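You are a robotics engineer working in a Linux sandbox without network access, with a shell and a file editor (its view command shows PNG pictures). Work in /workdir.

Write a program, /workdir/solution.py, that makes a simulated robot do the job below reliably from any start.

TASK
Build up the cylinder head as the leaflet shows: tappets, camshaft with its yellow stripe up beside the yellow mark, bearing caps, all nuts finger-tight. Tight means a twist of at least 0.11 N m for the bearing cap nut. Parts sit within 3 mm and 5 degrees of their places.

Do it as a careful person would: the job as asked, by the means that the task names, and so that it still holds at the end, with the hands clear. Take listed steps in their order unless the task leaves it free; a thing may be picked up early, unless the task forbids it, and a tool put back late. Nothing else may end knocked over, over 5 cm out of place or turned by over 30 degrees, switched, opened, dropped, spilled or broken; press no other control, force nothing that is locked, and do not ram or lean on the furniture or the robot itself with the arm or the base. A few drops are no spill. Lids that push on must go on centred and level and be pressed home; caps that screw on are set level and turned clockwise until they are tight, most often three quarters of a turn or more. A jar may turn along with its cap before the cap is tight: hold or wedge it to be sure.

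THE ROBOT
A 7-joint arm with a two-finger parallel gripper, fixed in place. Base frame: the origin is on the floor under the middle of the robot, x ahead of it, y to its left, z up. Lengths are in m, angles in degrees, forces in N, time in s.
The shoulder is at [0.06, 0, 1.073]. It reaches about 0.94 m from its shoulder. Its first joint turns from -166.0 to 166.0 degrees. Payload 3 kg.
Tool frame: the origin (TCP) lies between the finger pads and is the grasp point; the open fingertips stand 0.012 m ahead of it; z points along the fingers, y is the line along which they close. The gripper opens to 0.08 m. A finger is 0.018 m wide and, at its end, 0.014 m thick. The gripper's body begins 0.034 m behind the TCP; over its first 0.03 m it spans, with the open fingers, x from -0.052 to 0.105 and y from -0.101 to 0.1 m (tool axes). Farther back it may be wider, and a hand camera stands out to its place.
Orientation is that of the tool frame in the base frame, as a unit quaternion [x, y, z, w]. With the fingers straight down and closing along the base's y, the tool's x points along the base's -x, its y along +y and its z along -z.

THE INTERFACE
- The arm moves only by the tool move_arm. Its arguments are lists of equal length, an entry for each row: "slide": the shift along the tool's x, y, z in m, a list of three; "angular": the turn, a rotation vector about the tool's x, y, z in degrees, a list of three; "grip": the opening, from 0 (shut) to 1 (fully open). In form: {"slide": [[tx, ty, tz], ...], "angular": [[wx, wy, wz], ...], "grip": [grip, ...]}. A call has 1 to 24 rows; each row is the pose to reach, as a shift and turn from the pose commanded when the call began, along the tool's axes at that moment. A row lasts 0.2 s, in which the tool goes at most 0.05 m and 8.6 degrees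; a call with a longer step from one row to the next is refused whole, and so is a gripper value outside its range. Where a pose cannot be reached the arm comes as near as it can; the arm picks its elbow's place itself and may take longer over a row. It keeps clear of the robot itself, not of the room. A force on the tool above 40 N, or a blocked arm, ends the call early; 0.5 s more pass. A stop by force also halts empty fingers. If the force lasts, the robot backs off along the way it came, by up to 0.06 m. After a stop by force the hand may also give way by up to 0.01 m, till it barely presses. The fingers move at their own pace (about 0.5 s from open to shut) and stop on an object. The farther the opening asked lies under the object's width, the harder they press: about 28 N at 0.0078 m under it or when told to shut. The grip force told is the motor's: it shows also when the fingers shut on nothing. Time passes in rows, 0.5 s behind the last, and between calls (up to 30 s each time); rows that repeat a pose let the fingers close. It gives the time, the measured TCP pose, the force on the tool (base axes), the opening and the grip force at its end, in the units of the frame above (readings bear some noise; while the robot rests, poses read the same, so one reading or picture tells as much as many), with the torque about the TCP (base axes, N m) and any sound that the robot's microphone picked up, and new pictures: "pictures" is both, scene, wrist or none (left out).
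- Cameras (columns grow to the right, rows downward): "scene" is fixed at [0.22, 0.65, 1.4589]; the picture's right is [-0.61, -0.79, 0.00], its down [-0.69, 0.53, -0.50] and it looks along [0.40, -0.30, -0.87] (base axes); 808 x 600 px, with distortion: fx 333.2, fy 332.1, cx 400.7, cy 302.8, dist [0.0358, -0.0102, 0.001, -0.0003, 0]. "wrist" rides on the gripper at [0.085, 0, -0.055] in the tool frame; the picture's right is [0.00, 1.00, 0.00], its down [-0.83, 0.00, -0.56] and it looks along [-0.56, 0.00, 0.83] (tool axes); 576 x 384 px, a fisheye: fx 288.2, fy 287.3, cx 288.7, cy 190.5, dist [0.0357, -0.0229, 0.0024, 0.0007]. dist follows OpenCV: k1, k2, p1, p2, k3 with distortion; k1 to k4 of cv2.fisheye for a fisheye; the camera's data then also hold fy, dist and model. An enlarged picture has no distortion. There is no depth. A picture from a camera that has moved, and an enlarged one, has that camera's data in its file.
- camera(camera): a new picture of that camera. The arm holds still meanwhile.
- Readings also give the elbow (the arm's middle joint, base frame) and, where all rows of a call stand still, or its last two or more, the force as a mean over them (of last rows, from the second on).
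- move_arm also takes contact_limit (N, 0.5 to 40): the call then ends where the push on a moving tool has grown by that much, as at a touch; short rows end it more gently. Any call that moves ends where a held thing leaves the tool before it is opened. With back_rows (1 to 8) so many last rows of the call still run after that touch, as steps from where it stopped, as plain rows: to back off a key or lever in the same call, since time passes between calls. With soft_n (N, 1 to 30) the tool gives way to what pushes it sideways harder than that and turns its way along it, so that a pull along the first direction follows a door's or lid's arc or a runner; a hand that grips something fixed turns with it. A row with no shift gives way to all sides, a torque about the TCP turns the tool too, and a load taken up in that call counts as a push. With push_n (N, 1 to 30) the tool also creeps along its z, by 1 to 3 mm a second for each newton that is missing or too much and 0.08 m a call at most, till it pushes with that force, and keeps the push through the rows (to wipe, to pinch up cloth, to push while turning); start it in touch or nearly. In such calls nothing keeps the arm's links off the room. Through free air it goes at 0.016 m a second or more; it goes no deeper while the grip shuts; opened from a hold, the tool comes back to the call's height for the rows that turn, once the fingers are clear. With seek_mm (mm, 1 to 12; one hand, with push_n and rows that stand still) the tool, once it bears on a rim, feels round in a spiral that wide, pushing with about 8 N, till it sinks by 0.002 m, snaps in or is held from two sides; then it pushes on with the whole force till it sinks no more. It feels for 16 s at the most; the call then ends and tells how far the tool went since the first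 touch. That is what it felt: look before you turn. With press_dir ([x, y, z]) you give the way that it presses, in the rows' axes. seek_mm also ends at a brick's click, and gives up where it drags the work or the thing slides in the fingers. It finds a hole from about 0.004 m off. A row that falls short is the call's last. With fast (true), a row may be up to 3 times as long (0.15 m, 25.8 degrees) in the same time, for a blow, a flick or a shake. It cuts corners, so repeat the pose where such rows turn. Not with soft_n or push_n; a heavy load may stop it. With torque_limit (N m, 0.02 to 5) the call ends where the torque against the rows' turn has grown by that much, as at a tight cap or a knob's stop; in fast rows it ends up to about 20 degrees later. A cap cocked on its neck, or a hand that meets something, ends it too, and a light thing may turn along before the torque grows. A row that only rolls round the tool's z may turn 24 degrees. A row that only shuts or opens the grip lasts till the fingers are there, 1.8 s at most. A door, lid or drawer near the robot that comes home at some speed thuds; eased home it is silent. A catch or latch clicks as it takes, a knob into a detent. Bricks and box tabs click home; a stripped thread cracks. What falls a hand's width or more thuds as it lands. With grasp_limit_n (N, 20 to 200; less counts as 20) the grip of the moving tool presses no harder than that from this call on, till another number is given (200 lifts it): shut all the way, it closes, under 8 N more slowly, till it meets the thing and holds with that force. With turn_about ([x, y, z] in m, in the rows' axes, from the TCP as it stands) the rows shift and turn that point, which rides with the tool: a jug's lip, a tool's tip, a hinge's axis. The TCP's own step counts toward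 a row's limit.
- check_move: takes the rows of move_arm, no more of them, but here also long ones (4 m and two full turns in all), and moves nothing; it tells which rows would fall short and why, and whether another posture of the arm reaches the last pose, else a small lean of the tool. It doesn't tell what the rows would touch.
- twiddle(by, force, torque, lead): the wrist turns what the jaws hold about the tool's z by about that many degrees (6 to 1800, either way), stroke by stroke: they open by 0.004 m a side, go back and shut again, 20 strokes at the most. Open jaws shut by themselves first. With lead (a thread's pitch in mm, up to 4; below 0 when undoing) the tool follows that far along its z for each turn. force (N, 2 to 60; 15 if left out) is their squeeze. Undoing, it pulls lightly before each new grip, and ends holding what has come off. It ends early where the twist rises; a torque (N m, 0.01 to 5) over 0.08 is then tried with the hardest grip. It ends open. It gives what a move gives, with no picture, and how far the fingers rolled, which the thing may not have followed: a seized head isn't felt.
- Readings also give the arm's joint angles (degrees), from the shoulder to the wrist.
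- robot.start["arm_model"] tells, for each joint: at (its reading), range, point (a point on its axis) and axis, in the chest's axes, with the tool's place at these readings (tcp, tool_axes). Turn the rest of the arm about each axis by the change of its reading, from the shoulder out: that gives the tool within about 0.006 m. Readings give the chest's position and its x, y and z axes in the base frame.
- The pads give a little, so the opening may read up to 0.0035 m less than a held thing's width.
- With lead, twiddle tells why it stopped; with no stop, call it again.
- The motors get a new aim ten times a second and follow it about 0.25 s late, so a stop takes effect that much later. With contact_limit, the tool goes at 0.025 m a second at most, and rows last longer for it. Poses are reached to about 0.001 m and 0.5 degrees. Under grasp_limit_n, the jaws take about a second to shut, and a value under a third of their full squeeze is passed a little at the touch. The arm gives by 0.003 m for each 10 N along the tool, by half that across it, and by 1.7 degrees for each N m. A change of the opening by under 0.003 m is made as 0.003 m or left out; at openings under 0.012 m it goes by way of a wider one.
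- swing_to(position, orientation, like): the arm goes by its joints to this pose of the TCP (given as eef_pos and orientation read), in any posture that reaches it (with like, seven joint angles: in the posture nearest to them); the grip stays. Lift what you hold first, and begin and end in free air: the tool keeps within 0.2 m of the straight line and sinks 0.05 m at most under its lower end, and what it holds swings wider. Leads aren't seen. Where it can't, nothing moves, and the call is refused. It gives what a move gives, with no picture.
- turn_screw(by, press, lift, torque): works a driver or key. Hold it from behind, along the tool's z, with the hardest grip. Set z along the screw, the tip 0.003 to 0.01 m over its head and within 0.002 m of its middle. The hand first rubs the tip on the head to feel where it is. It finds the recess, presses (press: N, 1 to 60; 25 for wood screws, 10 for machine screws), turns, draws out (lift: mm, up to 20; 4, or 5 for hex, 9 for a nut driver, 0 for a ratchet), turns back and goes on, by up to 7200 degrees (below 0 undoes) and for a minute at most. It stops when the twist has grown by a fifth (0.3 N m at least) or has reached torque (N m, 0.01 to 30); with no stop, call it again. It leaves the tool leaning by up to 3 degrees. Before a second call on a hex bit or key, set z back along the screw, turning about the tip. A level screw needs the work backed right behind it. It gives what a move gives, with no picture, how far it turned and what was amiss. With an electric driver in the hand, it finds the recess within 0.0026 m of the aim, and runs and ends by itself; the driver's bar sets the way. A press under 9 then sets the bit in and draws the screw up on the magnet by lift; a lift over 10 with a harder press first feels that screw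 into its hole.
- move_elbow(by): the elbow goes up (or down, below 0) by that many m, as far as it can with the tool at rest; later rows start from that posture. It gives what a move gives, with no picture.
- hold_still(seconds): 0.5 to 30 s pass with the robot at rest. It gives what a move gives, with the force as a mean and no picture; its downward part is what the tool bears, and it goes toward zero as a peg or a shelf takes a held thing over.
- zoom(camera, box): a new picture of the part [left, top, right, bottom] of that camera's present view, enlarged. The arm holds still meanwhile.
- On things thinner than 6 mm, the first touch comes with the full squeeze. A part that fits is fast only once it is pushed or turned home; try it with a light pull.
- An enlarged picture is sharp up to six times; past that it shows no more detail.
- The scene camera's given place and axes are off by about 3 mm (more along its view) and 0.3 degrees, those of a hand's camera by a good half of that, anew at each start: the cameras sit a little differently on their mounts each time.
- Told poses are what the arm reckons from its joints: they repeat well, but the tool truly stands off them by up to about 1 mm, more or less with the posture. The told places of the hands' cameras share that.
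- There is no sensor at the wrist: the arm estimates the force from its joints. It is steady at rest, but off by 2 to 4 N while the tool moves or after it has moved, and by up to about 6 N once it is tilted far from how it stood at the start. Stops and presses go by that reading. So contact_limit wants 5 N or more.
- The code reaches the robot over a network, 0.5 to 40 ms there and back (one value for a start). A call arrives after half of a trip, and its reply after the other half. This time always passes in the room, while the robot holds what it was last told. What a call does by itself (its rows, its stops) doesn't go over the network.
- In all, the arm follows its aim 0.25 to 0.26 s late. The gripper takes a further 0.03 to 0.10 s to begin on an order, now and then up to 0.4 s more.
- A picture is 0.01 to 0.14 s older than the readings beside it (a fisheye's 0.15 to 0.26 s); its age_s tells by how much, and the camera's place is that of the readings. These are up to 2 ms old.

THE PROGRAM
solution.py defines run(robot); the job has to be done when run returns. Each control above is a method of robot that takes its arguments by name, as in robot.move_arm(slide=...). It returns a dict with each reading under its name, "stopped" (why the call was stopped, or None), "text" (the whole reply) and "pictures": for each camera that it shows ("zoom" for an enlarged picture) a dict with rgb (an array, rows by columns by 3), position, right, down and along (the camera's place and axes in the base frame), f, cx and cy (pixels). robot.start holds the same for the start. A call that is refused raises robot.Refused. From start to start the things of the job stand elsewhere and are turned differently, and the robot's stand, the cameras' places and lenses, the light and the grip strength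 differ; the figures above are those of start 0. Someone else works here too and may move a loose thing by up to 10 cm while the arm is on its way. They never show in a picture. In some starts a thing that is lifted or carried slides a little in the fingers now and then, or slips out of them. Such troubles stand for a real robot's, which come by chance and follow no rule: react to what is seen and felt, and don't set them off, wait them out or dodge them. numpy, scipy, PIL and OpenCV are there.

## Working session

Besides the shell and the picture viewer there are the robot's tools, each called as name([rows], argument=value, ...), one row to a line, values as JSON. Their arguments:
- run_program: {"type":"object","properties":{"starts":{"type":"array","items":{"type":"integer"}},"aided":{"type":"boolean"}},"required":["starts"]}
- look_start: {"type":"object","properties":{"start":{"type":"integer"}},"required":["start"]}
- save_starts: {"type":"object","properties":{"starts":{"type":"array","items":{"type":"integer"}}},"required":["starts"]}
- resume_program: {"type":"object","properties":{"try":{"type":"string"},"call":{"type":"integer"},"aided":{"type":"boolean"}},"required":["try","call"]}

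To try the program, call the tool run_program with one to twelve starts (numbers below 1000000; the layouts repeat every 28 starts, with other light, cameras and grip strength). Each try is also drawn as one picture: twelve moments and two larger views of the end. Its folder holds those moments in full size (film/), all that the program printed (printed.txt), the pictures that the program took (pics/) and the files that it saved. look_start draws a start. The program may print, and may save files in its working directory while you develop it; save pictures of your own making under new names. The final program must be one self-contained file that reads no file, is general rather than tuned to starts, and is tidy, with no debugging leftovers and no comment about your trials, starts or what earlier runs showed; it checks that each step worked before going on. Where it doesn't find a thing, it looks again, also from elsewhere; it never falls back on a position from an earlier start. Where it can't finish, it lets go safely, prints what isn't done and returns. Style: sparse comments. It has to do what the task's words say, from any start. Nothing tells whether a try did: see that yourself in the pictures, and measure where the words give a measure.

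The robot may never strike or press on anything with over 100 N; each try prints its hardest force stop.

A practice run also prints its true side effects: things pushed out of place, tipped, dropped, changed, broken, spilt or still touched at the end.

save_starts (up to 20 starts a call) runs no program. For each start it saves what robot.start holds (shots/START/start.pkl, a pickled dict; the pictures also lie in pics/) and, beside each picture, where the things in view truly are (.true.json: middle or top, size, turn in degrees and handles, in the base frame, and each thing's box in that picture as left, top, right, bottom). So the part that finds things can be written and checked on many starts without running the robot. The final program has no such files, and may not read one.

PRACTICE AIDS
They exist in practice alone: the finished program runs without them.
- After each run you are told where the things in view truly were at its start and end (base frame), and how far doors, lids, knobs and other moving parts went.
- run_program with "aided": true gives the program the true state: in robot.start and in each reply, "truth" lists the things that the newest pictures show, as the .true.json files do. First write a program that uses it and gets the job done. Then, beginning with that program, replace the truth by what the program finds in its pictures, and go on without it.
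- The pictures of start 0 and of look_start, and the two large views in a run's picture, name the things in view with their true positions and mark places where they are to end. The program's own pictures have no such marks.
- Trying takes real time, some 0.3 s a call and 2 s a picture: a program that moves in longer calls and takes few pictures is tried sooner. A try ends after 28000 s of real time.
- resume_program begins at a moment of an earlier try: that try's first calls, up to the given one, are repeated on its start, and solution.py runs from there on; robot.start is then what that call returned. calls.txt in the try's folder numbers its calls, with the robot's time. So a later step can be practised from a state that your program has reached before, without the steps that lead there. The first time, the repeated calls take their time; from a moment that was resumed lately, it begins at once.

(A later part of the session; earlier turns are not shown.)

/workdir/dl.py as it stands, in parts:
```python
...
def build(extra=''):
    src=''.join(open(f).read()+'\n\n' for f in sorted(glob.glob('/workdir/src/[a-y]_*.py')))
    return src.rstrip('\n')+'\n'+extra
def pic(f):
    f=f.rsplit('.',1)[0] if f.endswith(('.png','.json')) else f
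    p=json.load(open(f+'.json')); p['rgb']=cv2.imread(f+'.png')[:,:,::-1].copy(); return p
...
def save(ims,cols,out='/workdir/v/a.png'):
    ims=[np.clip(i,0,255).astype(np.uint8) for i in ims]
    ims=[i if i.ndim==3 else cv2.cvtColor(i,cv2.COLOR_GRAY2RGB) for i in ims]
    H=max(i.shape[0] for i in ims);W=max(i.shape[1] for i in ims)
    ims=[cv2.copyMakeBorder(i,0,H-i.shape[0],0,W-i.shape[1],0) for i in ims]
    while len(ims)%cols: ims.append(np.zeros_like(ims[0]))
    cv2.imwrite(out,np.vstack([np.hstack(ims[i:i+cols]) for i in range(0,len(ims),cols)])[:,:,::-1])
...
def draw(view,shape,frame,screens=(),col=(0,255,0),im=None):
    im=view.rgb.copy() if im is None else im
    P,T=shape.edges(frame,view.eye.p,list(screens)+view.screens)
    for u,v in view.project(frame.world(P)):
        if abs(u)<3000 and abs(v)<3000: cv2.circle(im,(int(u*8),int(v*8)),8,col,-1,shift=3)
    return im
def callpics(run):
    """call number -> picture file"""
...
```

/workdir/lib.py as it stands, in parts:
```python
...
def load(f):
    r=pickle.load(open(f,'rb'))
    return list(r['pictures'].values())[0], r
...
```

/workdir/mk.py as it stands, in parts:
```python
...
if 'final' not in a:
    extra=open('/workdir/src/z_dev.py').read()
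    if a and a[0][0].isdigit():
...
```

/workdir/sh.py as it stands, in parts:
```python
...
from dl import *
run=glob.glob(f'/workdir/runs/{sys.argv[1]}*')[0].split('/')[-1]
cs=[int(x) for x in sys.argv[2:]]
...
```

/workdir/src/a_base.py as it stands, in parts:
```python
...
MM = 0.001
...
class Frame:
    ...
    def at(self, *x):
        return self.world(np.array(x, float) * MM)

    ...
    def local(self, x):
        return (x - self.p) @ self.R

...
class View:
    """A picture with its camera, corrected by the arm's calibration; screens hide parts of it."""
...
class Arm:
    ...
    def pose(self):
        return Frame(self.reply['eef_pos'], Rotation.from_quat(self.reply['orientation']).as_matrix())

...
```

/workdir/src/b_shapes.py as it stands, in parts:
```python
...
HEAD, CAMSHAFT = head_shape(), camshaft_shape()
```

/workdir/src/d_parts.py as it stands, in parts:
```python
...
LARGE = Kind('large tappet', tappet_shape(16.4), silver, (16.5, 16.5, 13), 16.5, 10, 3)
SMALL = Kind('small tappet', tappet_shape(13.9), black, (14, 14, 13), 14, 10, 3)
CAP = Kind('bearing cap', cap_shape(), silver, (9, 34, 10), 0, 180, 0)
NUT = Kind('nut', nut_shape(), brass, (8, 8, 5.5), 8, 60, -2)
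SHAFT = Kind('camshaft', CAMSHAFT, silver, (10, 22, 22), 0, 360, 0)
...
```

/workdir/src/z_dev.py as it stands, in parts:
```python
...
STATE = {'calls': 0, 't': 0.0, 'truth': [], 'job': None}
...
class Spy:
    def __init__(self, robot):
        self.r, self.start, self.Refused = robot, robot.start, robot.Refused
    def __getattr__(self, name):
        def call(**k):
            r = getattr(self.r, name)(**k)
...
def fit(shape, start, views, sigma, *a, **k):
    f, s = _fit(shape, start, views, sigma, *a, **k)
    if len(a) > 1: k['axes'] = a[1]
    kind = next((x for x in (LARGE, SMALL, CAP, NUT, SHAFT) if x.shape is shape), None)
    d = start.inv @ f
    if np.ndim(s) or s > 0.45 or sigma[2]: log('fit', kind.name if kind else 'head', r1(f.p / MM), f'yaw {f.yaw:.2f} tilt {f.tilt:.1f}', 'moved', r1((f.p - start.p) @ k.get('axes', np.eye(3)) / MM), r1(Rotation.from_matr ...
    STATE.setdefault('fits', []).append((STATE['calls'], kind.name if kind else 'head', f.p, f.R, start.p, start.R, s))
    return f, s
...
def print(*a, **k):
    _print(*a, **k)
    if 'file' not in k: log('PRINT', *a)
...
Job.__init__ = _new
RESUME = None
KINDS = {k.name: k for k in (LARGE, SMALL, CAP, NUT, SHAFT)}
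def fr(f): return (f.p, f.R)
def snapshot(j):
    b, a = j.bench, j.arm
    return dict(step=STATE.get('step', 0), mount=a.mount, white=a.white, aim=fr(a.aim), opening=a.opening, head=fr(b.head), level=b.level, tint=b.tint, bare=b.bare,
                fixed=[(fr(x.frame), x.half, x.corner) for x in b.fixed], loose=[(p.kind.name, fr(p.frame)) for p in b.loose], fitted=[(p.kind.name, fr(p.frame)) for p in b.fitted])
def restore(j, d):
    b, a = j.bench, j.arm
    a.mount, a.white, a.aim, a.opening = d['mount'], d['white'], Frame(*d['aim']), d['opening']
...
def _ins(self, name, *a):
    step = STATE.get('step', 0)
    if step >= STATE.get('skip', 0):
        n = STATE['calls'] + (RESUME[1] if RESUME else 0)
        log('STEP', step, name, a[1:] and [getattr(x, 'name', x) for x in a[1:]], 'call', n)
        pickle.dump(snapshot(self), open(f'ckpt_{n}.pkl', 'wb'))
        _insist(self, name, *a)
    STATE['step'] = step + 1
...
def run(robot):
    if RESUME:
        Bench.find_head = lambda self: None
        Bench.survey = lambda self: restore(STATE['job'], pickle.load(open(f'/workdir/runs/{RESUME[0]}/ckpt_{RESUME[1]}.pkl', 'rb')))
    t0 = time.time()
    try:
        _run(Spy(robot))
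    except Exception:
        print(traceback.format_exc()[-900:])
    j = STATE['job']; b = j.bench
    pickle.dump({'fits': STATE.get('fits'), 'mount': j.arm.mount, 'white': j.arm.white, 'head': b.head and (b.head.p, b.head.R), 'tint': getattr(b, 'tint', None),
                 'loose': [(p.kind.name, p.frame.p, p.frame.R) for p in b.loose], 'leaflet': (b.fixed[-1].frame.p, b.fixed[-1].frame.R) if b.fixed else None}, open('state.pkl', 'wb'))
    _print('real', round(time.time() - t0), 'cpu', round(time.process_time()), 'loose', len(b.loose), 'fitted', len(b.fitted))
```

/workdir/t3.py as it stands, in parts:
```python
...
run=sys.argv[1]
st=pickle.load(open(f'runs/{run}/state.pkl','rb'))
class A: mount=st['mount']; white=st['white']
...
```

run_program(starts=[0,1,2], aided=true)

```text
start 0: the program ran to its end; ended at 1277 s after 672 calls; force stops 0; side effects: none; picture: runs/023_start0/film.png
truly, at the start (base frame, m): large silver tappet middle [0.213, 0.701, 0.757], turned -28.0 degrees; small black tappet middle [0.277, 0.666, 0.757], turned -28.0 degrees; large silver tappet middle [0.309, 0.726, 0.757], turned -28.0 degrees; small black tappet middle [0.246, 0.76, 0.757], turned -28.0 degrees; large silver tappet middle [0.278, 0.82, 0.757], turned -28.0 degrees; small black tappet middle [0.341, 0.786, 0.757], turned -28.0 degrees; camshaft middle [0.39, 0.424, 0.769], turned -55.0 degrees; bearing cap middle [0.747, 0.356, 0.754], turned -31.0 degrees; bearing cap middle [0.792, 0.327, 0.754], turned -36.0 degrees; bearing cap middle [0.838, 0.298, 0.754], turned -32.0 degrees; bearing cap nut middle [0.704, 0.289, 0.749], turned -33.0 degrees; bearing cap nut middle [0.677, 0.247, 0.749], turned -24.0 degrees; bearing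 cap nut middle [0.749, 0.26, 0.749], turned -16.0 degrees; bearing cap nut middle [0.722, 0.218, 0.749], turned -7.0 degrees; bearing cap nut middle [0.795, 0.231, 0.749], turned 1.0 degrees; bearing cap nut middle [0.767, 0.189, 0.749], turned 10.0 degrees
truly, at the end (base frame, m): large silver tappet middle [0.427, 0.609, 0.82], turned -84.0 degrees; small black tappet middle [0.467, 0.568, 0.82], turned -73.0 degrees; large silver tappet middle [0.497, 0.538, 0.82], turned -83.0 degrees; large silver tappet middle [0.568, 0.468, 0.82], turned -64.0 degrees; camshaft middle [0.507, 0.528, 0.848], turned -45.0 degrees; bearing cap middle [0.747, 0.356, 0.754], turned -31.0 degrees; bearing cap middle [0.792, 0.327, 0.754], turned -36.0 degrees; bearing cap middle [0.838, 0.298, 0.754], turned -32.0 degrees; bearing cap nut middle [0.704, 0.289, 0.749], turned -33.0 degrees; bearing cap nut middle [0.677, 0.247, 0.749], turned -24.0 degrees; bearing cap nut middle [0.749, 0.26, 0.749], turned -16.0 degrees; bearing cap nut middle [0.722, 0.218, 0.749], turned -7.0 degrees; bearing cap nut middle [0.795, 0.231, 0.749], turned 1.0 degrees; bearing cap nut middle [0.767, 0.189, 0.749], turned 10.0 degrees; tappet tray middle [0.277, 0.743, 0.746], turned -28.0 degrees
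camshaft: the camshaft does not lie home with its stripe up
camshaft: the camshaft does not lie home with its stripe up
camshaft: the camshaft does not lie home with its stripe up
camshaft: the camshaft does not lie home with its stripe up
camshaft: the camshaft does not lie home with its stripe up
Traceback (most recent call last):
  File "solution.py", line 1292, in run
    _run(Spy(robot))
    ~~~~^^^^^^^^^^^^
  File "solution.py", line 1208, in run
    Job(robot).run()
    ~~~~~~~~~~~~~~^^
  File "solution.py", line 1198, in run
    self.insist('camshaft', self.fit_shaft)
    ~~~~~~~~~~~^^^^^^^^^^^^^^^^^^^^^^^^^^^^
  File "solution.py", line 1283, in _ins
    _insist(self, name, *a)
    ~~~~~~~^^^^^^^^^^^^^^^^
  File "solution.py", line 1177, in insist
    raise Unfinished(f'{name} failed repeatedly')
<run_path>.Unfinished: camshaft failed repeatedly

real 956 cpu 125 loose 10 fitted 6

start 1: the program ran to its end; ended at 1196 s after 637 calls; force stops 0; side effects: none; picture: runs/023_start1/film.png
truly, at the start (base frame, m): large silver tappet middle [0.198, 0.621, 0.757], turned -45.0 degrees; small black tappet middle [0.249, 0.57, 0.757], turned -45.0 degrees; large silver tappet middle [0.297, 0.619, 0.757], turned -45.0 degrees; small black tappet middle [0.246, 0.669, 0.757], turned -45.0 degrees; large silver tappet middle [0.294, 0.718, 0.757], turned -45.0 degrees; small black tappet middle [0.345, 0.667, 0.757], turned -45.0 degrees; camshaft middle [0.382, 0.366, 0.769], turned -37.0 degrees; bearing cap middle [0.722, 0.413, 0.754], turned -39.0 degrees; bearing cap middle [0.762, 0.377, 0.754], turned -44.0 degrees; bearing cap middle [0.803, 0.342, 0.754], turned -40.0 degrees; bearing cap nut middle [0.669, 0.353, 0.749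], turned -41.0 degrees; bearing cap nut middle [0.636, 0.316, 0.749], turned -32.0 degrees; bearing cap nut middle [0.71, 0.317, 0.749], turned -24.0 degrees; bearing cap nut middle [0.676, 0.28, 0.749], turned -15.0 degrees; bearing cap nut middle [0.75, 0.282, 0.749], turned -7.0 degrees; bearing cap nut middle [0.717, 0.244, 0.749], turned 2.0 degrees
truly, at the end (base frame, m): large silver tappet middle [0.391, 0.573, 0.82], turned -79.0 degrees; small black tappet middle [0.503, 0.462, 0.82], turned 58.0 degrees; large silver tappet middle [0.532, 0.432, 0.82], turned 101.0 degrees; large silver tappet middle [0.462, 0.503, 0.82], turned -81.0 degrees; small black tappet middle [0.574, 0.391, 0.82], turned 124.0 degrees; camshaft middle [0.472, 0.493, 0.848], turned -45.0 degrees; bearing cap middle [0.722, 0.413, 0.754], turned -39.0 degrees; bearing cap middle [0.762, 0.377, 0.754], turned -44.0 degrees; bearing cap middle [0.803, 0.342, 0.754], turned -40.0 degrees; bearing cap nut middle [0.669, 0.353, 0.749], turned -41.0 degrees; bearing cap nut middle [0.636, 0.316, 0.749], turned -32.0 degrees; bearing cap nut middle [0.71, 0.317, 0.749], turned -24.0 degrees; bearing cap nut middle [0.676, 0.28, 0.749], turned -15.0 degrees; bearing cap nut middle [0.75, 0.282, 0.749], turned -7.0 degrees; bearing cap nut middle [0.717, 0.244, 0.749], turned 2.0 degrees
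camshaft: the camshaft does not lie home with its stripe up
camshaft: the camshaft does not lie home with its stripe up
camshaft: the camshaft does not lie home with its stripe up
camshaft: the camshaft does not lie home with its stripe up
camshaft: the camshaft does not lie home with its stripe up
Traceback (most recent call last):
  File "solution.py", line 1292, in run
    _run(Spy(robot))
    ~~~~^^^^^^^^^^^^
  File "solution.py", line 1208, in run
    Job(robot).run()
    ~~~~~~~~~~~~~~^^
  File "solution.py", line 1198, in run
    self.insist('camshaft', self.fit_shaft)
    ~~~~~~~~~~~^^^^^^^^^^^^^^^^^^^^^^^^^^^^
  File "solution.py", line 1283, in _ins
    _insist(self, name, *a)
    ~~~~~~~^^^^^^^^^^^^^^^^
  File "solution.py", line 1177, in insist
    raise Unfinished(f'{name} failed repeatedly')
<run_path>.Unfinished: camshaft failed repeatedly

real 867 cpu 123 loose 10 fitted 6

start 2: the program ran to its end; ended at 1242 s after 657 calls; force stops 0; side effects: none; picture: runs/023_start2/film.png
truly, at the start (base frame, m): large silver tappet middle [0.668, 0.407, 0.757], turned -108.0 degrees; small black tappet middle [0.646, 0.338, 0.757], turned -108.0 degrees; large silver tappet middle [0.71, 0.317, 0.757], turned -108.0 degrees; small black tappet middle [0.733, 0.385, 0.757], turned -108.0 degrees; large silver tappet middle [0.797, 0.364, 0.757], turned -108.0 degrees; small black tappet middle [0.775, 0.296, 0.757], turned -108.0 degrees; camshaft middle [0.55, 0.049, 0.769], turned -92.0 degrees; bearing cap middle [0.705, -0.286, 0.754], turned -68.0 degrees; bearing cap middle [0.723, -0.337, 0.754], turned -73.0 degrees; bearing cap middle [0.741, -0.388, 0.754], turned -69.0 degrees; bearing cap nut middle [0.63, -0.313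, 0.749], turned -70.0 degrees; bearing cap nut middle [0.583, -0.33, 0.749], turned -61.0 degrees; bearing cap nut middle [0.648, -0.364, 0.749], turned -53.0 degrees; bearing cap nut middle [0.601, -0.381, 0.749], turned -44.0 degrees; bearing cap nut middle [0.666, -0.415, 0.749], turned -36.0 degrees; bearing cap nut middle [0.619, -0.432, 0.749], turned -27.0 degrees
truly, at the end (base frame, m): small black tappet middle [0.732, 0.071, 0.82], turned -139.0 degrees; small black tappet middle [0.732, -0.029, 0.82], turned -139.0 degrees; large silver tappet middle [0.732, -0.071, 0.82], turned -139.0 degrees; small black tappet middle [0.732, -0.129, 0.82], turned -129.0 degrees; camshaft middle [0.732, 0.015, 0.848], turned -90.0 degrees; bearing cap middle [0.705, -0.286, 0.754], turned -68.0 degrees; bearing cap middle [0.723, -0.337, 0.754], turned -73.0 degrees; bearing cap middle [0.741, -0.388, 0.754], turned -69.0 degrees; bearing cap nut middle [0.63, -0.313, 0.749], turned -70.0 degrees; bearing cap nut middle [0.583, -0.33, 0.749], turned -61.0 degrees; bearing cap nut middle [0.648, -0.364, 0.749], turned -53.0 degrees; bearing cap nut middle [0.601, -0.381, 0.749], turned -44.0 degrees; bearing cap nut middle [0.666, -0.415, 0.749], turned -36.0 degrees; bearing cap nut middle [0.619, -0.432, 0.749], turned -27.0 degrees; bearing cap tray middle [0.672, -0.355, 0.746], turned -70.0 degrees
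camshaft: the camshaft does not lie home with its stripe up
camshaft: the camshaft does not lie home with its stripe up
camshaft: the camshaft does not lie home with its stripe up
camshaft: the camshaft does not lie home with its stripe up
camshaft: the camshaft does not lie home with its stripe up
Traceback (most recent call last):
  File "solution.py", line 1292, in run
    _run(Spy(robot))
    ~~~~^^^^^^^^^^^^
  File "solution.py", line 1208, in run
    Job(robot).run()
    ~~~~~~~~~~~~~~^^
  File "solution.py", line 1198, in run
    self.insist('camshaft', self.fit_shaft)
    ~~~~~~~~~~~^^^^^^^^^^^^^^^^^^^^^^^^^^^^
  File "solution.py", line 1283, in _ins
    _insist(self, name, *a)
    ~~~~~~~^^^^^^^^^^^^^^^^
  File "solution.py", line 1177, in insist
    raise Unfinished(f'{name} failed repeatedly')
<run_path>.Unfinished: camshaft failed repeatedly

real 908 cpu 125 loose 10 fitted 6
```

```bash
cd /workdir && awk '/STEP 6/{f=1} f' runs/023_start0/log.txt | head -62 | cut -c1-190; for s in 0 1 2; do grep -E "fit head.*\(|seek_mm|PRINT" runs/023_start$s/log.txt | cut -c1-250 | head -8; done
```

```text
[148 307s] STEP 6 camshaft () call 148
[149 310s]   mv 12  [0.3916, 0.459, 0.9746] F [-1.3, 0.4, 0.4] Mz 0.14 w 0.0398 0.0 j7 -22.1 elb 1.32  
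[150 310s]    zoom
[150 310s] fit camshaft [399.1, 412.4, 769.1] yaw -54.73 tilt 0.3 moved [0.3, -0.6, 0.6] [-0.0, 0.3, 0.3] share 0.76 err [-0.2, 1.5, 0.2] yaw 0.3 true tilt 0
[151 312s]   mv 6  [0.3119, 0.5698, 0.8963] F [-1.0, 0.8, 0.7] Mz -0.02 w 0.0398 0.1 j7 -11.9 elb 1.24  
[152 312s]    zoom
[152 312s] fit camshaft [399.3, 412.4, 768.3] yaw -54.93 tilt 0.0 moved [0.1, 0.2, -0.8] [0.0, -0.4, -0.2] share 0.63 err [0.1, 1.5, -0.7] yaw 0.1 true tilt 0
[153 316s]   mv 13  [0.3804, 0.4363, 0.8174] F [-1.0, 0.3, -0.5] Mz 0.12 w 0.0429 0.0 j7 -19.3 elb 1.33  
[154 316s]    zoom
[154 316s] fit camshaft [398.4, 412.8, 768.8] yaw -54.59 tilt 0.3 moved [-0.8, -0.5, 0.5] [0.0, -0.0, 0.3] share 0.71 err [-0.9, 1.8, -0.2] yaw 0.4 true tilt 0
[155 317s]   mv 3  [0.3798, 0.4373, 0.7983] F [-0.2, 0.2, 0.9] Mz 0.14 w 0.0429 0.1 j7 -14.2 elb 1.32  
[156 319s]   mv 8 {'contact_limit': 6.0} [0.379, 0.4373, 0.7736] F [0.5, 1.0, 0.5] Mz 0.16 w 0.0429 0.0 j7 -9.1 elb 1.3  
[157 320s]   mv 3  [0.379, 0.4373, 0.7736] F [0.6, 1.1, 0.4] Mz 0.17 w 0.0297 27.9 j7 -9.0 elb 1.3  
[158 322s]   mv 5  [0.3793, 0.437, 0.8039] F [-0.5, 0.4, -8.2] Mz 0.04 w 0.0297 27.4 j7 -16.7 elb 1.32  
[159 324s]   mv 11  [0.4948, 0.5393, 0.8985] F [-1.1, 0.7, -8.0] Mz 0.08 w 0.0297 28.3 j7 -64.4 elb 1.3  
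[160 324s]    camera
[160 324s] fit camshaft [518.2, 518.9, 893.5] yaw -44.56 tilt 0.5 moved [-0.2, -0.1, 0.3] [-0.0, -0.4, 0.1] share 0.68 err [-0.2, 2.1, 0.6] yaw 0.4 true tilt 0
[160 324s] fit camshaft [518.2, 518.8, 893.5] yaw -44.53 tilt 0.6 moved [-0.2, -0.1, -2.7] [-0.0, -0.5, 0.1] share 0.69 err [-0.2, 2.0, 0.6] yaw 0.5 true tilt 0
[161 326s]   mv 3  [0.4951, 0.5387, 0.8709] F [-0.5, 0.5, -6.8] Mz 0.02 w 0.0297 28.6 j7 -62.2 elb 1.29  
[162 327s]   mv 3  [0.4949, 0.5384, 0.8683] F [-0.6, 0.6, -6.5] Mz 0.04 w 0.0297 28.5 j7 -62.1 elb 1.29  
[163 329s]   mv 6 {'contact_limit': 8} [0.495, 0.5392, 0.8536] F [-0.8, -0.4, -6.0] Mz 0.06 w 0.0297 27.7 j7 -60.8 elb 1.28 STOP stopped in row 6: the force on the tool changed by as much as
[164 330s]   mv 3  [0.4951, 0.5392, 0.8537] F [-0.8, 0.7, -0.9] Mz 0.03 w 0.0418 0.1 j7 -60.8 elb 1.28  
[165 331s]   mv 5  [0.4951, 0.5389, 0.8983] F [-0.8, -0.5, -0.8] Mz 0.03 w 0.0418 0.1 j7 -63.5 elb 1.3  
[166 334s]   mv 11  [0.5066, 0.5173, 1.0579] F [-0.8, 1.9, -0.6] Mz 0.1 w 0.0418 0.2 j7 -32.1 elb 1.27  
[167 334s]    zoom
[167 334s] fit camshaft [521.9, 521.2, 850.2] yaw -44.21 tilt 0.0 moved [0.2, -0.9, 2.1] [0.0, 0.0, -0.5] share 0.47 err [3.4, 4.4, 2.2] yaw 0.8 true tilt 1
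[168 336s]   mv 6  [0.4138, 0.6153, 0.9822] F [-0.9, 0.1, -0.2] Mz 0.07 w 0.0418 0.1 j7 -20.6 elb 1.25  
[169 336s]    zoom
[169 336s] fit camshaft [521.9, 521.0, 850.3] yaw -44.31 tilt 0.2 moved [0.1, -0.1, 0.1] [0.0, -0.2, -0.1] share 0.4 err [3.4, 4.2, 2.2] yaw 0.7 true tilt 1
[170 341s]   mv 18  [-0.0501, 0.5899, 1.0768] F [-1.2, 0.4, 0.2] Mz 0.15 w 0.0796 0.1 j7 -69.3 elb 1.37  
[171 341s]    camera
[172 344s]   mv 12  [0.2302, 0.5755, 1.0775] F [-3.2, 1.3, -0.3] Mz -0.02 w 0.0796 0.0 j7 -71.3 elb 1.37  
[173 344s]    camera
[174 346s]   mv 12  [0.4721, 0.4358, 1.0786] F [-1.2, 1.7, -1.0] Mz 0.06 w 0.0796 0.0 j7 -72.6 elb 1.37  
[175 346s]    camera
[176 350s]   mv 12  [0.6252, 0.2006, 1.0782] F [-2.2, 1.8, -0.5] Mz 0.07 w 0.0796 0.2 j7 -74.2 elb 1.37  
[177 350s]    camera
[178 352s]   mv 12  [0.6552, -0.0774, 1.0771] F [-1.5, 1.4, -0.1] Mz 0.09 w 0.0796 0.1 j7 -75.4 elb 1.37  
[179 352s]    camera
[180 360s]   mv 24  [0.6386, 0.6029, 0.9215] F [0.0, -0.3, 0.2] Mz 0.25 w 0.0796 0.0 j7 -50.9 elb 1.16  
[181 361s]   mv 1  [0.6386, 0.6027, 0.9213] F [0.0, -0.3, 0.2] Mz 0.25 w 0.0796 0.0 j7 -50.9 elb 1.16  
[182 361s]    zoom
[182 361s] fit camshaft [661.1, 748.0, 769.0] yaw -40.43 tilt 0.2 moved [-0.8, 0.6, 0.4] [-0.0, -0.2, -0.4] share 0.37 err [141.9, 230.3, -79.1] yaw 4.6 true tilt 1
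[183 366s]   mv 24  [0.6556, -0.0779, 1.0781] F [-0.2, 1.6, -1.0] Mz 0.13 w 0.0796 0.1 j7 -75.6 elb 1.37  
[184 367s]   mv 1  [0.6557, -0.0778, 1.078] F [-0.2, 1.6, -1.0] Mz 0.13 w 0.0796 0.1 j7 -75.6 elb 1.37  
[185 367s]    camera
[186 370s]   mv 12  [0.6257, 0.2007, 1.077] F [-0.5, 1.0, -1.0] Mz 0.07 w 0.0796 0.0 j7 -74.2 elb 1.37  
[187 370s]    camera
[188 373s]   mv 12  [0.4724, 0.4352, 1.0776] F [-1.5, 1.1, 0.8] Mz 0.1 w 0.0796 0.2 j7 -72.5 elb 1.37  
[189 373s]    camera
[190 376s]   mv 12  [0.2293, 0.5754, 1.0773] F [-0.4, 1.3, -0.4] Mz 0.04 w 0.0796 0.1 j7 -71.6 elb 1.37  
[191 376s]    camera
[192 379s]   mv 12  [-0.05, 0.5888, 1.0773] F [-1.0, 0.8, -1.3] Mz 0.12 w 0.0796 0.1 j7 -69.3 elb 1.37  
[193 379s]    camera
[194 385s]   mv 16  [0.3684, 0.52, 0.9759] F [-1.8, 2.4, -0.1] Mz 0.11 w 0.0796 0.1 j7 -24.0 elb 1.29  
[195 385s]    zoom
[195 385s] fit camshaft [363.6, 479.3, 767.5] yaw -133.61 tilt 0.3 moved [1.0, -0.1, -1.1] [0.0, 0.3, -0.6] share 0.26 err [-132.3, -37.1, -80.4] yaw -88.6 true tilt 1
[196 389s]   mv 16  [-0.0504, 0.5901, 1.0778] F [-1.1, 0.6, -0.9] Mz 0.17 w 0.0796 0.1 j7 -68.7 elb 1.37  
[197 389s]    camera
[198 392s]   mv 12  [0.2303, 0.5758, 1.0777] F [-1.4, 1.1, 0.2] Mz 0.04 w 0.0796 0.1 j7 -71.1 elb 1.37  
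[199 392s]    camera
[200 394s]   mv 12  [0.4728, 0.4361, 1.0775] F [-1.2, 1.3, 0.8] Mz 0.04 w 0.0796 0.1 j7 -72.6 elb 1.37  
[23 39s] fit head [518.3, 518.1, 824.2] yaw -44.72 tilt 0.0 moved [-0.5, 1.9, 0.8] [0.0, 0.0, 0.3] share ([0.02, 0.38, -0.16], [-0.19, 0.29, -0.35]) 
[53 107s]   mv 3 {'push_n': 8.0, 'seek_mm': 3.0} [0.4969, 0.5393, 0.8374] F [0.1, 0.0, -0.9] Mz 0.04 w 0.0319 27.9 j7 -71.8 elb 1.25 STOP stopped in row 3: it sank and bears again, or is held from two sides; the commanded pose i ['the tool went since
[79 165s]   mv 3 {'push_n': 8.0, 'seek_mm': 3.0} [0.5677, 0.4685, 0.8373] F [5.8, 1.1, 6.0] Mz 0.15 w 0.0319 27.4 j7 -82.6 elb 1.25  ['the tool went since the first touch: [-0.0001, 0.0, 0.0]']
[93 190s]   mv 3 {'push_n': 8.0, 'seek_mm': 3.0} [0.4674, 0.5684, 0.8372] F [-0.2, 1.4, -0.7] Mz 0.16 w 0.0268 27.8 j7 -68.7 elb 1.24 STOP stopped in row 3: it sank and bears again, or is held from two sides; the commanded pose i ['the tool went sinc
[119 245s]   mv 3 {'push_n': 8.0, 'seek_mm': 3.0} [0.538, 0.4985, 0.8371] F [1.6, -4.9, 10.3] Mz 0.14 w 0.0268 27.5 j7 -78.5 elb 1.25  ['the tool went since the first touch: [-0.0003, 0.0002, 0.0]']
[145 304s]   mv 3 {'push_n': 8.0, 'seek_mm': 3.0} [0.6097, 0.4269, 0.8371] F [-8.1, -6.8, 10.5] Mz 0.09 w 0.0268 27.9 j7 -88.6 elb 1.25  ['the tool went since the first touch: [0.0002, -0.0004, 0.0]']
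[255 494s] PRINT camshaft: the camshaft does not lie home with its stripe up
[358 689s] PRINT camshaft: the camshaft does not lie home with its stripe up
[25 44s] fit head [481.6, 482.9, 823.8] yaw -44.91 tilt 0.0 moved [0.2, -2.7, 0.1] [0.0, 0.0, -0.0] share ([-1.41, -2.47, 0.12], [-0.12, -0.09, -0.01]) 
[110 216s]   mv 3 {'push_n': 8.0, 'seek_mm': 3.0} [0.5733, 0.3918, 0.8368] F [-3.1, -2.6, 4.9] Mz -0.06 w 0.0266 32.3 j7 -103.4 elb 1.29  ['the tool went since the first touch: [0.0001, -0.0002, 0.0]']
[218 409s] PRINT camshaft: the camshaft does not lie home with its stripe up
[324 611s] PRINT camshaft: the camshaft does not lie home with its stripe up
[426 795s] PRINT camshaft: the camshaft does not lie home with its stripe up
[529 991s] PRINT camshaft: the camshaft does not lie home with its stripe up
[634 1189s] PRINT camshaft: the camshaft does not lie home with its stripe up
[637 1196s] PRINT Traceback (most recent call last):
[24 40s] fit head [731.7, 0.8, 823.6] yaw -89.96 tilt 0.0 moved [0.4, 0.2, 2.7] [0.0, 0.0, 0.1] share ([0.47, 1.6, -2.15], [0.08, -0.06, -0.14]) 
[41 104s]   mv 3 {'push_n': 8.0, 'seek_mm': 3.0} [0.7323, 0.1298, 0.8367] F [-1.8, 0.1, 4.2] Mz -0.09 w 0.0319 40.9 j7 -71.6 elb 1.25  ['the tool went since the first touch: [-0.0001, -0.0004, -0.0001]']
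[230 423s] PRINT camshaft: the camshaft does not lie home with its stripe up
[337 628s] PRINT camshaft: the camshaft does not lie home with its stripe up
[444 833s] PRINT camshaft: the camshaft does not lie home with its stripe up
[547 1029s] PRINT camshaft: the camshaft does not lie home with its stripe up
[654 1236s] PRINT camshaft: the camshaft does not lie home with its stripe up
[657 1242s] PRINT Traceback (most recent call last):
```

```bash
cd /workdir && cat > t5.py <<'E'
from dl import *
import pickle,re
exec(build())
run=glob.glob(f'/workdir/runs/{sys.argv[1]}*')[0].split('/')[-1]
st=pickle.load(open(f'runs/{run}/state.pkl','rb'))
class A: mount=st['mount']; white=st['white']
m=callpics(run); head=Frame(*st['head'])
SH={k.name:k.shape for k in (LARGE,SMALL,CAP,NUT,SHAFT)}; SH['head']=HEAD
ims=[]
for c in map(int,sys.argv[2:]):
    v=View(pic(m[c]),A)
    fs=[f for f in st['fits'] if f[0]==c]
    im=v.rgb.copy()
    if fs:
        f=max(fs,key=lambda f:np.max(f[6]))
        # undo the base offset: the program's camera place
        im=draw(v,SH[f[1]],Frame(f[2]+OFF if 'OFF' in globals() else f[2],f[3]),[(HEAD,head)] if f[1]!='head' else [],im=im)
    cv2.putText(im,str(c),(5,22),0,0.8,(0,255,0),2); ims.append(im)
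save(ims,min(3,len(ims)))
E
python3 t5.py 023_start0 150 167 169
```

```text
(no output)
```

View /workdir/v/a.png

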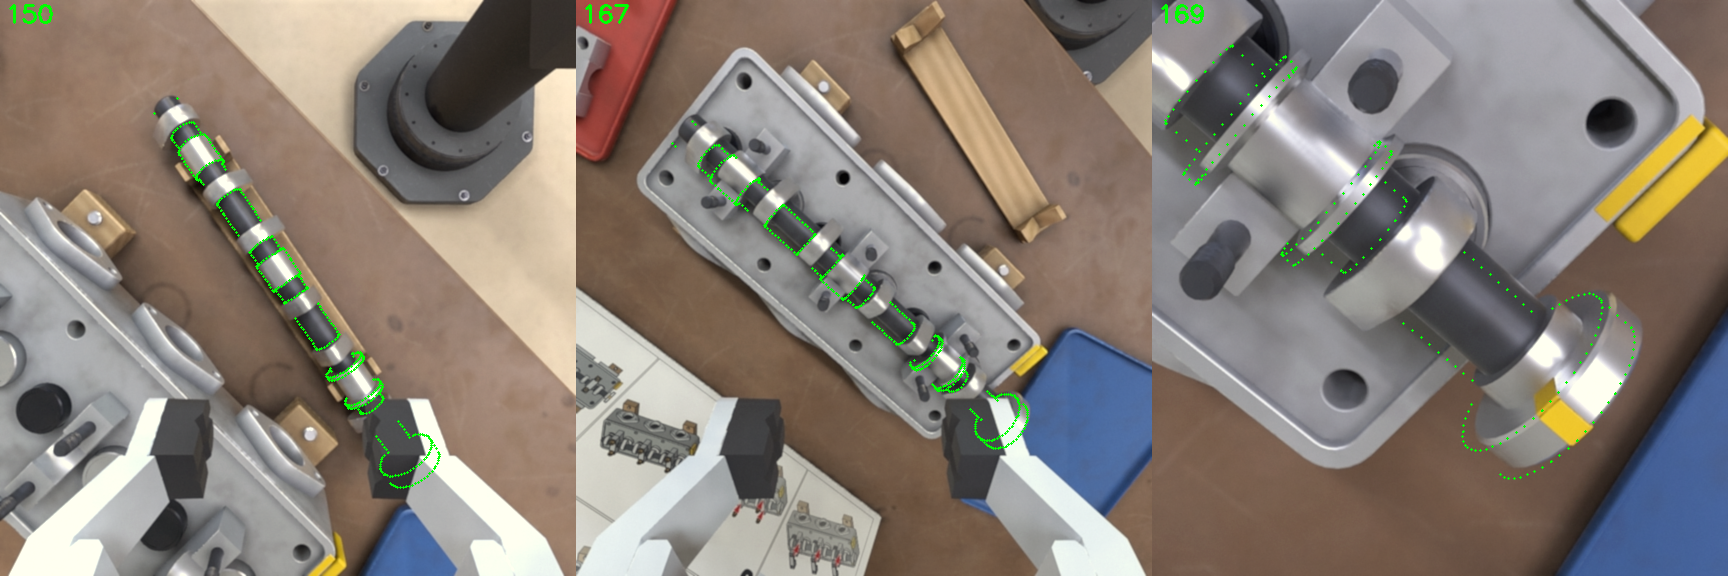

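```bash
cd /workdir && for s in 0 1 2; do echo start $s; awk '/STEP 6/{exit} 1' runs/023_start$s/log.txt | grep -E -A4 "STEP|fit (large|small) tappet \[[0-9.-]+, [0-9.-]+, 85" | grep -E "STEP|, 85[0-9.]+\] yaw|0\.8[345]" | grep -v "share 0.[0-5]" | cut -c1-175 | awk '/STEP/{n++} n<=4'; done | head -90
```

```text
start 0
[28 62s] STEP 0 large tappet ['large tappet', -129] call 28
[29 73s]   mv 24  [0.2137, 0.7018, 0.8533] F [0.9, 1.1, 0.8] Mz 0.02 w 0.0491 0.0 j7 -96.4 elb 1.22  
[37 84s] fit large tappet [427.5, 608.4, 851.7] yaw 135.35 tilt 0.6 moved [0.1, 0.2, -1.0] [-0.0, -0.8, -0.0] share 0.84 err [0.5, 0.4, 0.7] yaw -1.7 true tilt 0
[38 85s]   mv 3  [0.4267, 0.6085, 0.8552] F [-0.6, 1.5, 0.3] Mz 0.04 w 0.0319 28.1 j7 -64.9 elb 1.24  
[39 86s]   mv 4 {'contact_limit': 6.0} [0.4266, 0.6094, 0.8448] F [-0.8, 1.6, -0.2] Mz 0.09 w 0.0319 28.4 j7 -64.3 elb 1.23  
[42 89s] STEP 1 large tappet ['large tappet', -29] call 42
[50 102s] fit large tappet [498.0, 538.1, 851.5] yaw 135.61 tilt 0.8 moved [0.6, 0.0, -0.9] [0.0, -0.8, 0.0] share 0.8 err [0.0, 1.1, 0.5] yaw -1.4 true tilt 0
[51 103s]   mv 3  [0.4974, 0.5395, 0.855] F [-0.3, 0.3, -1.1] Mz 0.07 w 0.0319 27.7 j7 -72.8 elb 1.25  
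[52 104s]   mv 4 {'contact_limit': 6.0} [0.4974, 0.5393, 0.849] F [0.2, 0.0, 0.8] Mz 0.09 w 0.0319 27.7 j7 -72.0 elb 1.25 STOP stopped in row 4: the force on the tool changed 
[56 109s] STEP 2 large tappet ['large tappet', 71] call 56
[76 144s] fit large tappet [568.8, 466.4, 851.7] yaw 135.30 tilt 0.6 moved [0.2, 0.3, -0.8] [-0.0, -0.7, 0.0] share 0.77 err [-0.2, 0.4, 0.7] yaw -1.7 true tilt 0
[77 146s]   mv 3  [0.5682, 0.4681, 0.8548] F [-0.2, 1.2, -0.5] Mz 0.07 w 0.0319 28.2 j7 -82.5 elb 1.26  
[78 147s]   mv 4 {'contact_limit': 6.0} [0.5677, 0.4687, 0.8483] F [-1.8, 0.7, 0.4] Mz 0.0 w 0.0319 28.4 j7 -82.3 elb 1.25 STOP stopped in row 4: the force on the tool changed
[79 165s]   mv 3 {'push_n': 8.0, 'seek_mm': 3.0} [0.5677, 0.4685, 0.8373] F [5.8, 1.1, 6.0] Mz 0.15 w 0.0319 27.4 j7 -82.6 elb 1.25  ['the tool went since the first touch: [-0
[82 168s] STEP 3 small tappet ['small tappet', -71] call 82
[90 181s] fit small tappet [467.9, 567.8, 852.4] yaw 135.50 tilt 0.8 moved [-0.4, -0.0, -0.6] [0.0, -0.8, 0.0] share 0.68 err [-0.1, 0.8, 0.4] yaw -1.5 true tilt 0
[90 181s] fit small tappet [467.9, 567.8, 852.3] yaw 135.50 tilt 0.8 moved [-0.4, -0.0, -3.6] [0.0, -0.8, 0.0] share 0.68 err [-0.1, 0.8, 0.3] yaw -1.5 true tilt 0
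[91 182s]   mv 3  [0.4676, 0.5676, 0.8558] F [-0.1, -0.1, -0.3] Mz 0.18 w 0.0268 27.3 j7 -69.0 elb 1.25  
[92 184s]   mv 4 {'contact_limit': 6.0} [0.4672, 0.5686, 0.8496] F [-0.8, 0.5, 0.3] Mz 0.23 w 0.0268 28.3 j7 -68.8 elb 1.24 STOP stopped in row 4: the force on the tool change
[93 190s]   mv 3 {'push_n': 8.0, 'seek_mm': 3.0} [0.4674, 0.5684, 0.8372] F [-0.2, 1.4, -0.7] Mz 0.16 w 0.0268 27.8 j7 -68.7 elb 1.24 STOP stopped in row 3: it sank and bears 
start 1
[30 67s] STEP 0 large tappet ['large tappet', -129] call 30
[38 87s] fit large tappet [390.7, 573.9, 850.6] yaw 135.43 tilt 1.0 moved [-0.1, 0.2, -0.5] [-0.0, -1.0, 0.0] share 0.83 err [-0.3, 0.9, -0.4] yaw 4.4 true tilt 0
[39 88s]   mv 3  [0.3902, 0.5745, 0.856] F [-2.7, -2.2, 1.8] Mz -0.01 w 0.0318 32.4 j7 -74.3 elb 1.28  
[40 90s]   mv 4 {'contact_limit': 6.0} [0.3899, 0.574, 0.8456] F [-2.1, -1.1, 1.5] Mz -0.01 w 0.0318 33.1 j7 -74.3 elb 1.28  
[43 92s] STEP 1 large tappet ['large tappet', -29] call 43
[51 106s] fit large tappet [460.8, 502.8, 851.5] yaw 135.32 tilt 1.1 moved [-0.3, 0.1, -0.7] [0.0, -1.1, 0.0] share 0.79 err [-0.2, 0.8, -0.5] yaw 4.3 true tilt 0
[52 107s]   mv 3  [0.4617, 0.5033, 0.8553] F [-2.9, -0.7, 2.5] Mz -0.16 w 0.0318 32.9 j7 -84.5 elb 1.29  
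[53 108s]   mv 4 {'contact_limit': 6.0} [0.4611, 0.5033, 0.8447] F [-1.2, -1.7, 0.3] Mz -0.01 w 0.0318 32.9 j7 -84.7 elb 1.29  
[54 109s]   mv 3  [0.461, 0.5033, 0.8452] F [-1.5, -1.5, 1.3] Mz -0.07 w 0.0448 0.1 j7 -84.7 elb 1.29  
[56 111s] STEP 2 large tappet ['large tappet', 71] call 56
[66 130s] fit large tappet [531.4, 433.0, 851.1] yaw 134.94 tilt 0.9 moved [-0.2, 0.3, -0.6] [-0.0, -1.0, -0.0] share 0.82 err [-0.6, -0.0, 0.1] yaw 4.9 true tilt 0
[67 131s]   mv 3  [0.5323, 0.4324, 0.8556] F [-3.0, -1.6, 2.5] Mz 0.0 w 0.0318 33.0 j7 -94.0 elb 1.3  
[68 133s]   mv 4 {'contact_limit': 6.0} [0.5321, 0.4325, 0.8454] F [-2.3, -1.7, 2.8] Mz 0.0 w 0.0318 32.9 j7 -94.0 elb 1.29  
[69 134s]   mv 3  [0.532, 0.4324, 0.8454] F [-2.9, -3.0, 2.1] Mz -0.02 w 0.0448 0.1 j7 -94.3 elb 1.29  
[71 135s] STEP 3 small tappet ['small tappet', -71] call 71
[79 149s] fit small tappet [431.3, 532.2, 851.1] yaw 135.16 tilt 1.4 moved [0.1, 0.2, -0.4] [-0.0, -1.4, 0.0] share 0.69 err [-0.7, 0.2, 0.1] yaw -4.8 true tilt 0
[79 149s] fit small tappet [431.3, 532.3, 851.1] yaw 135.16 tilt 1.4 moved [0.1, 0.2, -3.4] [0.0, -1.4, -0.0] share 0.65 err [-0.7, 0.3, 0.1] yaw -4.8 true tilt 0
[80 150s]   mv 3  [0.4312, 0.5337, 0.856] F [-2.4, -2.5, 4.3] Mz -0.06 w 0.0268 33.3 j7 -81.0 elb 1.29  
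[81 152s]   mv 4 {'contact_limit': 6.0} [0.4308, 0.5339, 0.8457] F [-0.4, -0.9, 2.7] Mz 0.03 w 0.0268 32.7 j7 -80.8 elb 1.29  
[82 153s]   mv 3  [0.4308, 0.5339, 0.8457] F [-0.2, -1.2, 3.2] Mz 0.02 w 0.0398 0.0 j7 -80.8 elb 1.29  
start 2
[29 63s] STEP 0 large tappet ['large tappet', -129] call 29
[38 83s] fit large tappet [732.0, 129.0, 850.5] yaw 90.23 tilt 0.7 moved [0.5, 0.2, -1.0] [0.0, -0.8, -0.0] share 0.81 err [-0.0, 1.0, -0.5] yaw -1.8 true tilt 0
[39 85s]   mv 3  [0.7315, 0.1303, 0.8545] F [1.6, 0.0, -0.5] Mz 0.07 w 0.0319 40.5 j7 -69.9 elb 1.26  
[40 86s]   mv 4 {'contact_limit': 6.0} [0.7323, 0.1304, 0.8486] F [0.8, -0.3, -1.3] Mz -0.02 w 0.0319 40.9 j7 -69.2 elb 1.26 STOP stopped in row 4: the force on the tool chang
[44 107s] STEP 1 large tappet ['large tappet', -29] call 44
[52 121s] fit large tappet [731.5, 29.5, 851.7] yaw 90.00 tilt 0.8 moved [0.1, 0.2, -0.9] [0.0, -0.9, 0.0] share 0.83 err [-0.5, 0.5, -0.3] yaw -2.0 true tilt 0
[53 123s]   mv 3  [0.7316, 0.0312, 0.8542] F [1.3, 0.4, -0.4] Mz 0.08 w 0.0319 40.9 j7 -78.7 elb 1.27  
[54 124s]   mv 4 {'contact_limit': 6.0} [0.732, 0.0304, 0.8446] F [0.8, 1.2, -2.0] Mz 0.17 w 0.0319 41.1 j7 -78.1 elb 1.27  
[57 126s] STEP 2 large tappet ['large tappet', 71] call 57
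[77 163s] fit large tappet [730.6, -70.7, 853.0] yaw 89.86 tilt 0.9 moved [0.2, 0.2, -0.9] [-0.0, -0.9, 0.0] share 0.83 err [-0.4, 0.3, 0.0] yaw -1.1 true tilt 0
[78 164s]   mv 3  [0.7316, -0.0699, 0.8549] F [0.4, -0.8, -1.6] Mz 0.19 w 0.0319 40.4 j7 -88.5 elb 1.27  
[79 165s]   mv 4 {'contact_limit': 6.0} [0.7319, -0.0695, 0.845] F [1.8, 0.0, -2.1] Mz 0.15 w 0.0319 41.2 j7 -88.8 elb 1.27  
[80 167s]   mv 3  [0.7319, -0.0695, 0.845] F [1.4, 0.0, -1.5] Mz 0.16 w 0.0449 0.0 j7 -88.8 elb 1.27  
[82 168s] STEP 3 small tappet ['small tappet', -71] call 82
[90 182s] fit small tappet [731.6, 71.0, 851.3] yaw 89.92 tilt 1.0 moved [0.4, 0.0, -0.7] [-0.0, -1.0, 0.0] share 0.67 err [-0.4, 1.0, -0.7] yaw -2.1 true tilt 0
[90 182s] fit small tappet [731.6, 71.0, 851.3] yaw 89.92 tilt 1.0 moved [0.4, 0.1, -3.7] [-0.0, -1.0, 0.0] share 0.67 err [-0.4, 1.0, -0.7] yaw -2.1 true tilt 0
[91 183s]   mv 3  [0.7319, 0.0725, 0.855] F [1.9, 0.6, -1.7] Mz 0.01 w 0.0266 40.7 j7 -75.8 elb 1.27  
[92 185s]   mv 4 {'contact_limit': 6.0} [0.7318, 0.0724, 0.8453] F [1.3, 1.2, -0.4] Mz -0.03 w 0.0266 40.7 j7 -75.2 elb 1.27  
[93 186s]   mv 3  [0.7318, 0.0724, 0.8453] F [1.1, 0.6, 0.6] Mz -0.04 w 0.0396 0.0 j7 -75.2 elb 1.27  
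```

```bash
cd /workdir && cat >> dl.py <<'E'
class Past:
    """views of a finished run, as the program had them"""
    def __init__(self,g,key):
        import pickle,re
        self.g=g; self.run=glob.glob(f'/workdir/runs/{key}*')[0].split('/')[-1]
        self.st=st=pickle.load(open(f'/workdir/runs/{self.run}/state.pkl','rb'))
        self.mount,self.white=st['mount'],st['white']; self.m=callpics(self.run)
        self.head=st['head'] and g['Frame'](*st['head'])
    def view(self,c):
        g=self.g; P=pic(self.m[c]); pos,R,w=self.st['looks'][c] if 'looks' in self.st else (None,None,None)
        return g['View'](dict(P,position=pos),self,[(g['finger_shape'](w),g['Frame'](*R))]) if pos is not None else g['View'](P,self)
E
python3 - <<'E'
p='/workdir/src/z_dev.py'; s=open(p).read()
s=s.replace("RESUME = None\n","""RESUME = None
_look = Arm.look
def _lk(self, *a):
    v = _look(self, *a)
    STATE.setdefault('looks', {})[STATE['calls']] = (v.told.p, (self.pose.p, self.pose.R), self.width)
    STATE.setdefault('truths', {})[STATE['calls']] = STATE['truth']
    return v
Arm.look = _lk
""")
s=s.replace("pickle.dump({'fits': STATE.get('fits'),","pickle.dump({'fits': STATE.get('fits'), 'looks': STATE.get('looks'), 'truths': STATE.get('truths'),")
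s=s.replace("        self.r, self.start, self.Refused = robot, robot.start, robot.Refused\n","        self.r, self.start, self.Refused = robot, robot.start, robot.Refused\n        if RESUME: STATE['calls'] = RESUME[1]\n")
s=s.replace("n = STATE['calls'] + (RESUME[1] if RESUME else 0)","n = STATE['calls']")
open(p,'w').write(s)
E
cat > t6.py <<'E'
from dl import *
exec(build())
ims=[]
for key in ('023_start0','023_start1','023_start2'):
    R=Past(globals(),key)
    cs=[f[0] for f in R.st['fits'] if f[1]=='camshaft' and f[2][2]>0.84 and f[2][2]<0.86][:2]
    seat=Frame(R.head.at(0,0,24),R.head.R); sc=[(HEAD,R.head)]
    vs=[R.view(c) for c in cs]
    for v in vs:
        for dy in (-4,0,4):
            f,s=fit(CAMSHAFT,Frame(seat.at(0,dy,0),seat.R),[v],(2,2,2,0,1,1),(1.5,0.8,0.5),seat.R,sc)
            print(key,dy,np.round(seat.local(f.p)/MM,1),round(f.yaw-seat.yaw,2),round(f.tilt,2),round(s,2))
        f,s=fit(CAMSHAFT,seat,[v],(2,2,2,0,1,1),(1.5,0.8,0.5),seat.R,sc)
        ims.append(draw(v,CAMSHAFT,f,sc))
save(ims,3)
E
python3 t6.py
```

```text
023_start0 -4 [-0.2 -3.7  0.7] -0.52 0.86 0.36
023_start0 0 [-0.2  0.   0.5] -0.06 0.26 0.53
023_start0 4 [-0.3  4.2  0.7] 0.51 0.23 0.4
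023_start0 -4 [-0.4 -4.2  1.1] -0.39 0.31 0.27
023_start0 0 [-0.4  0.4  0.3] -0.35 0.58 0.58
023_start0 4 [-0.5  4.4  0.9] 0.16 0.23 0.29
023_start1 -4 [ 1.1 -3.6  0.7] 0.08 0.04 0.36
023_start1 0 [1.2 1.9 0.8] -0.07 0.35 0.54
023_start1 4 [1.2 2.1 0.8] -0.11 0.36 0.56
023_start2 -4 [ 1.9 -4.4  1.5] -0.1 0.4 0.4
023_start2 0 [ 2.1 -0.6  0.7] -0.48 0.19 0.54
023_start2 4 [1.9 4.2 1. ] 0.22 0.29 0.41
023_start2 -4 [ 1.1 -4.7 -0.4] -0.65 0.3 0.28
023_start2 0 [ 1.3 -0.2 -1.3] -0.19 0.3 0.57
023_start2 4 [ 0.9  4.7 -0.3] -0.01 0.76 0.34
```

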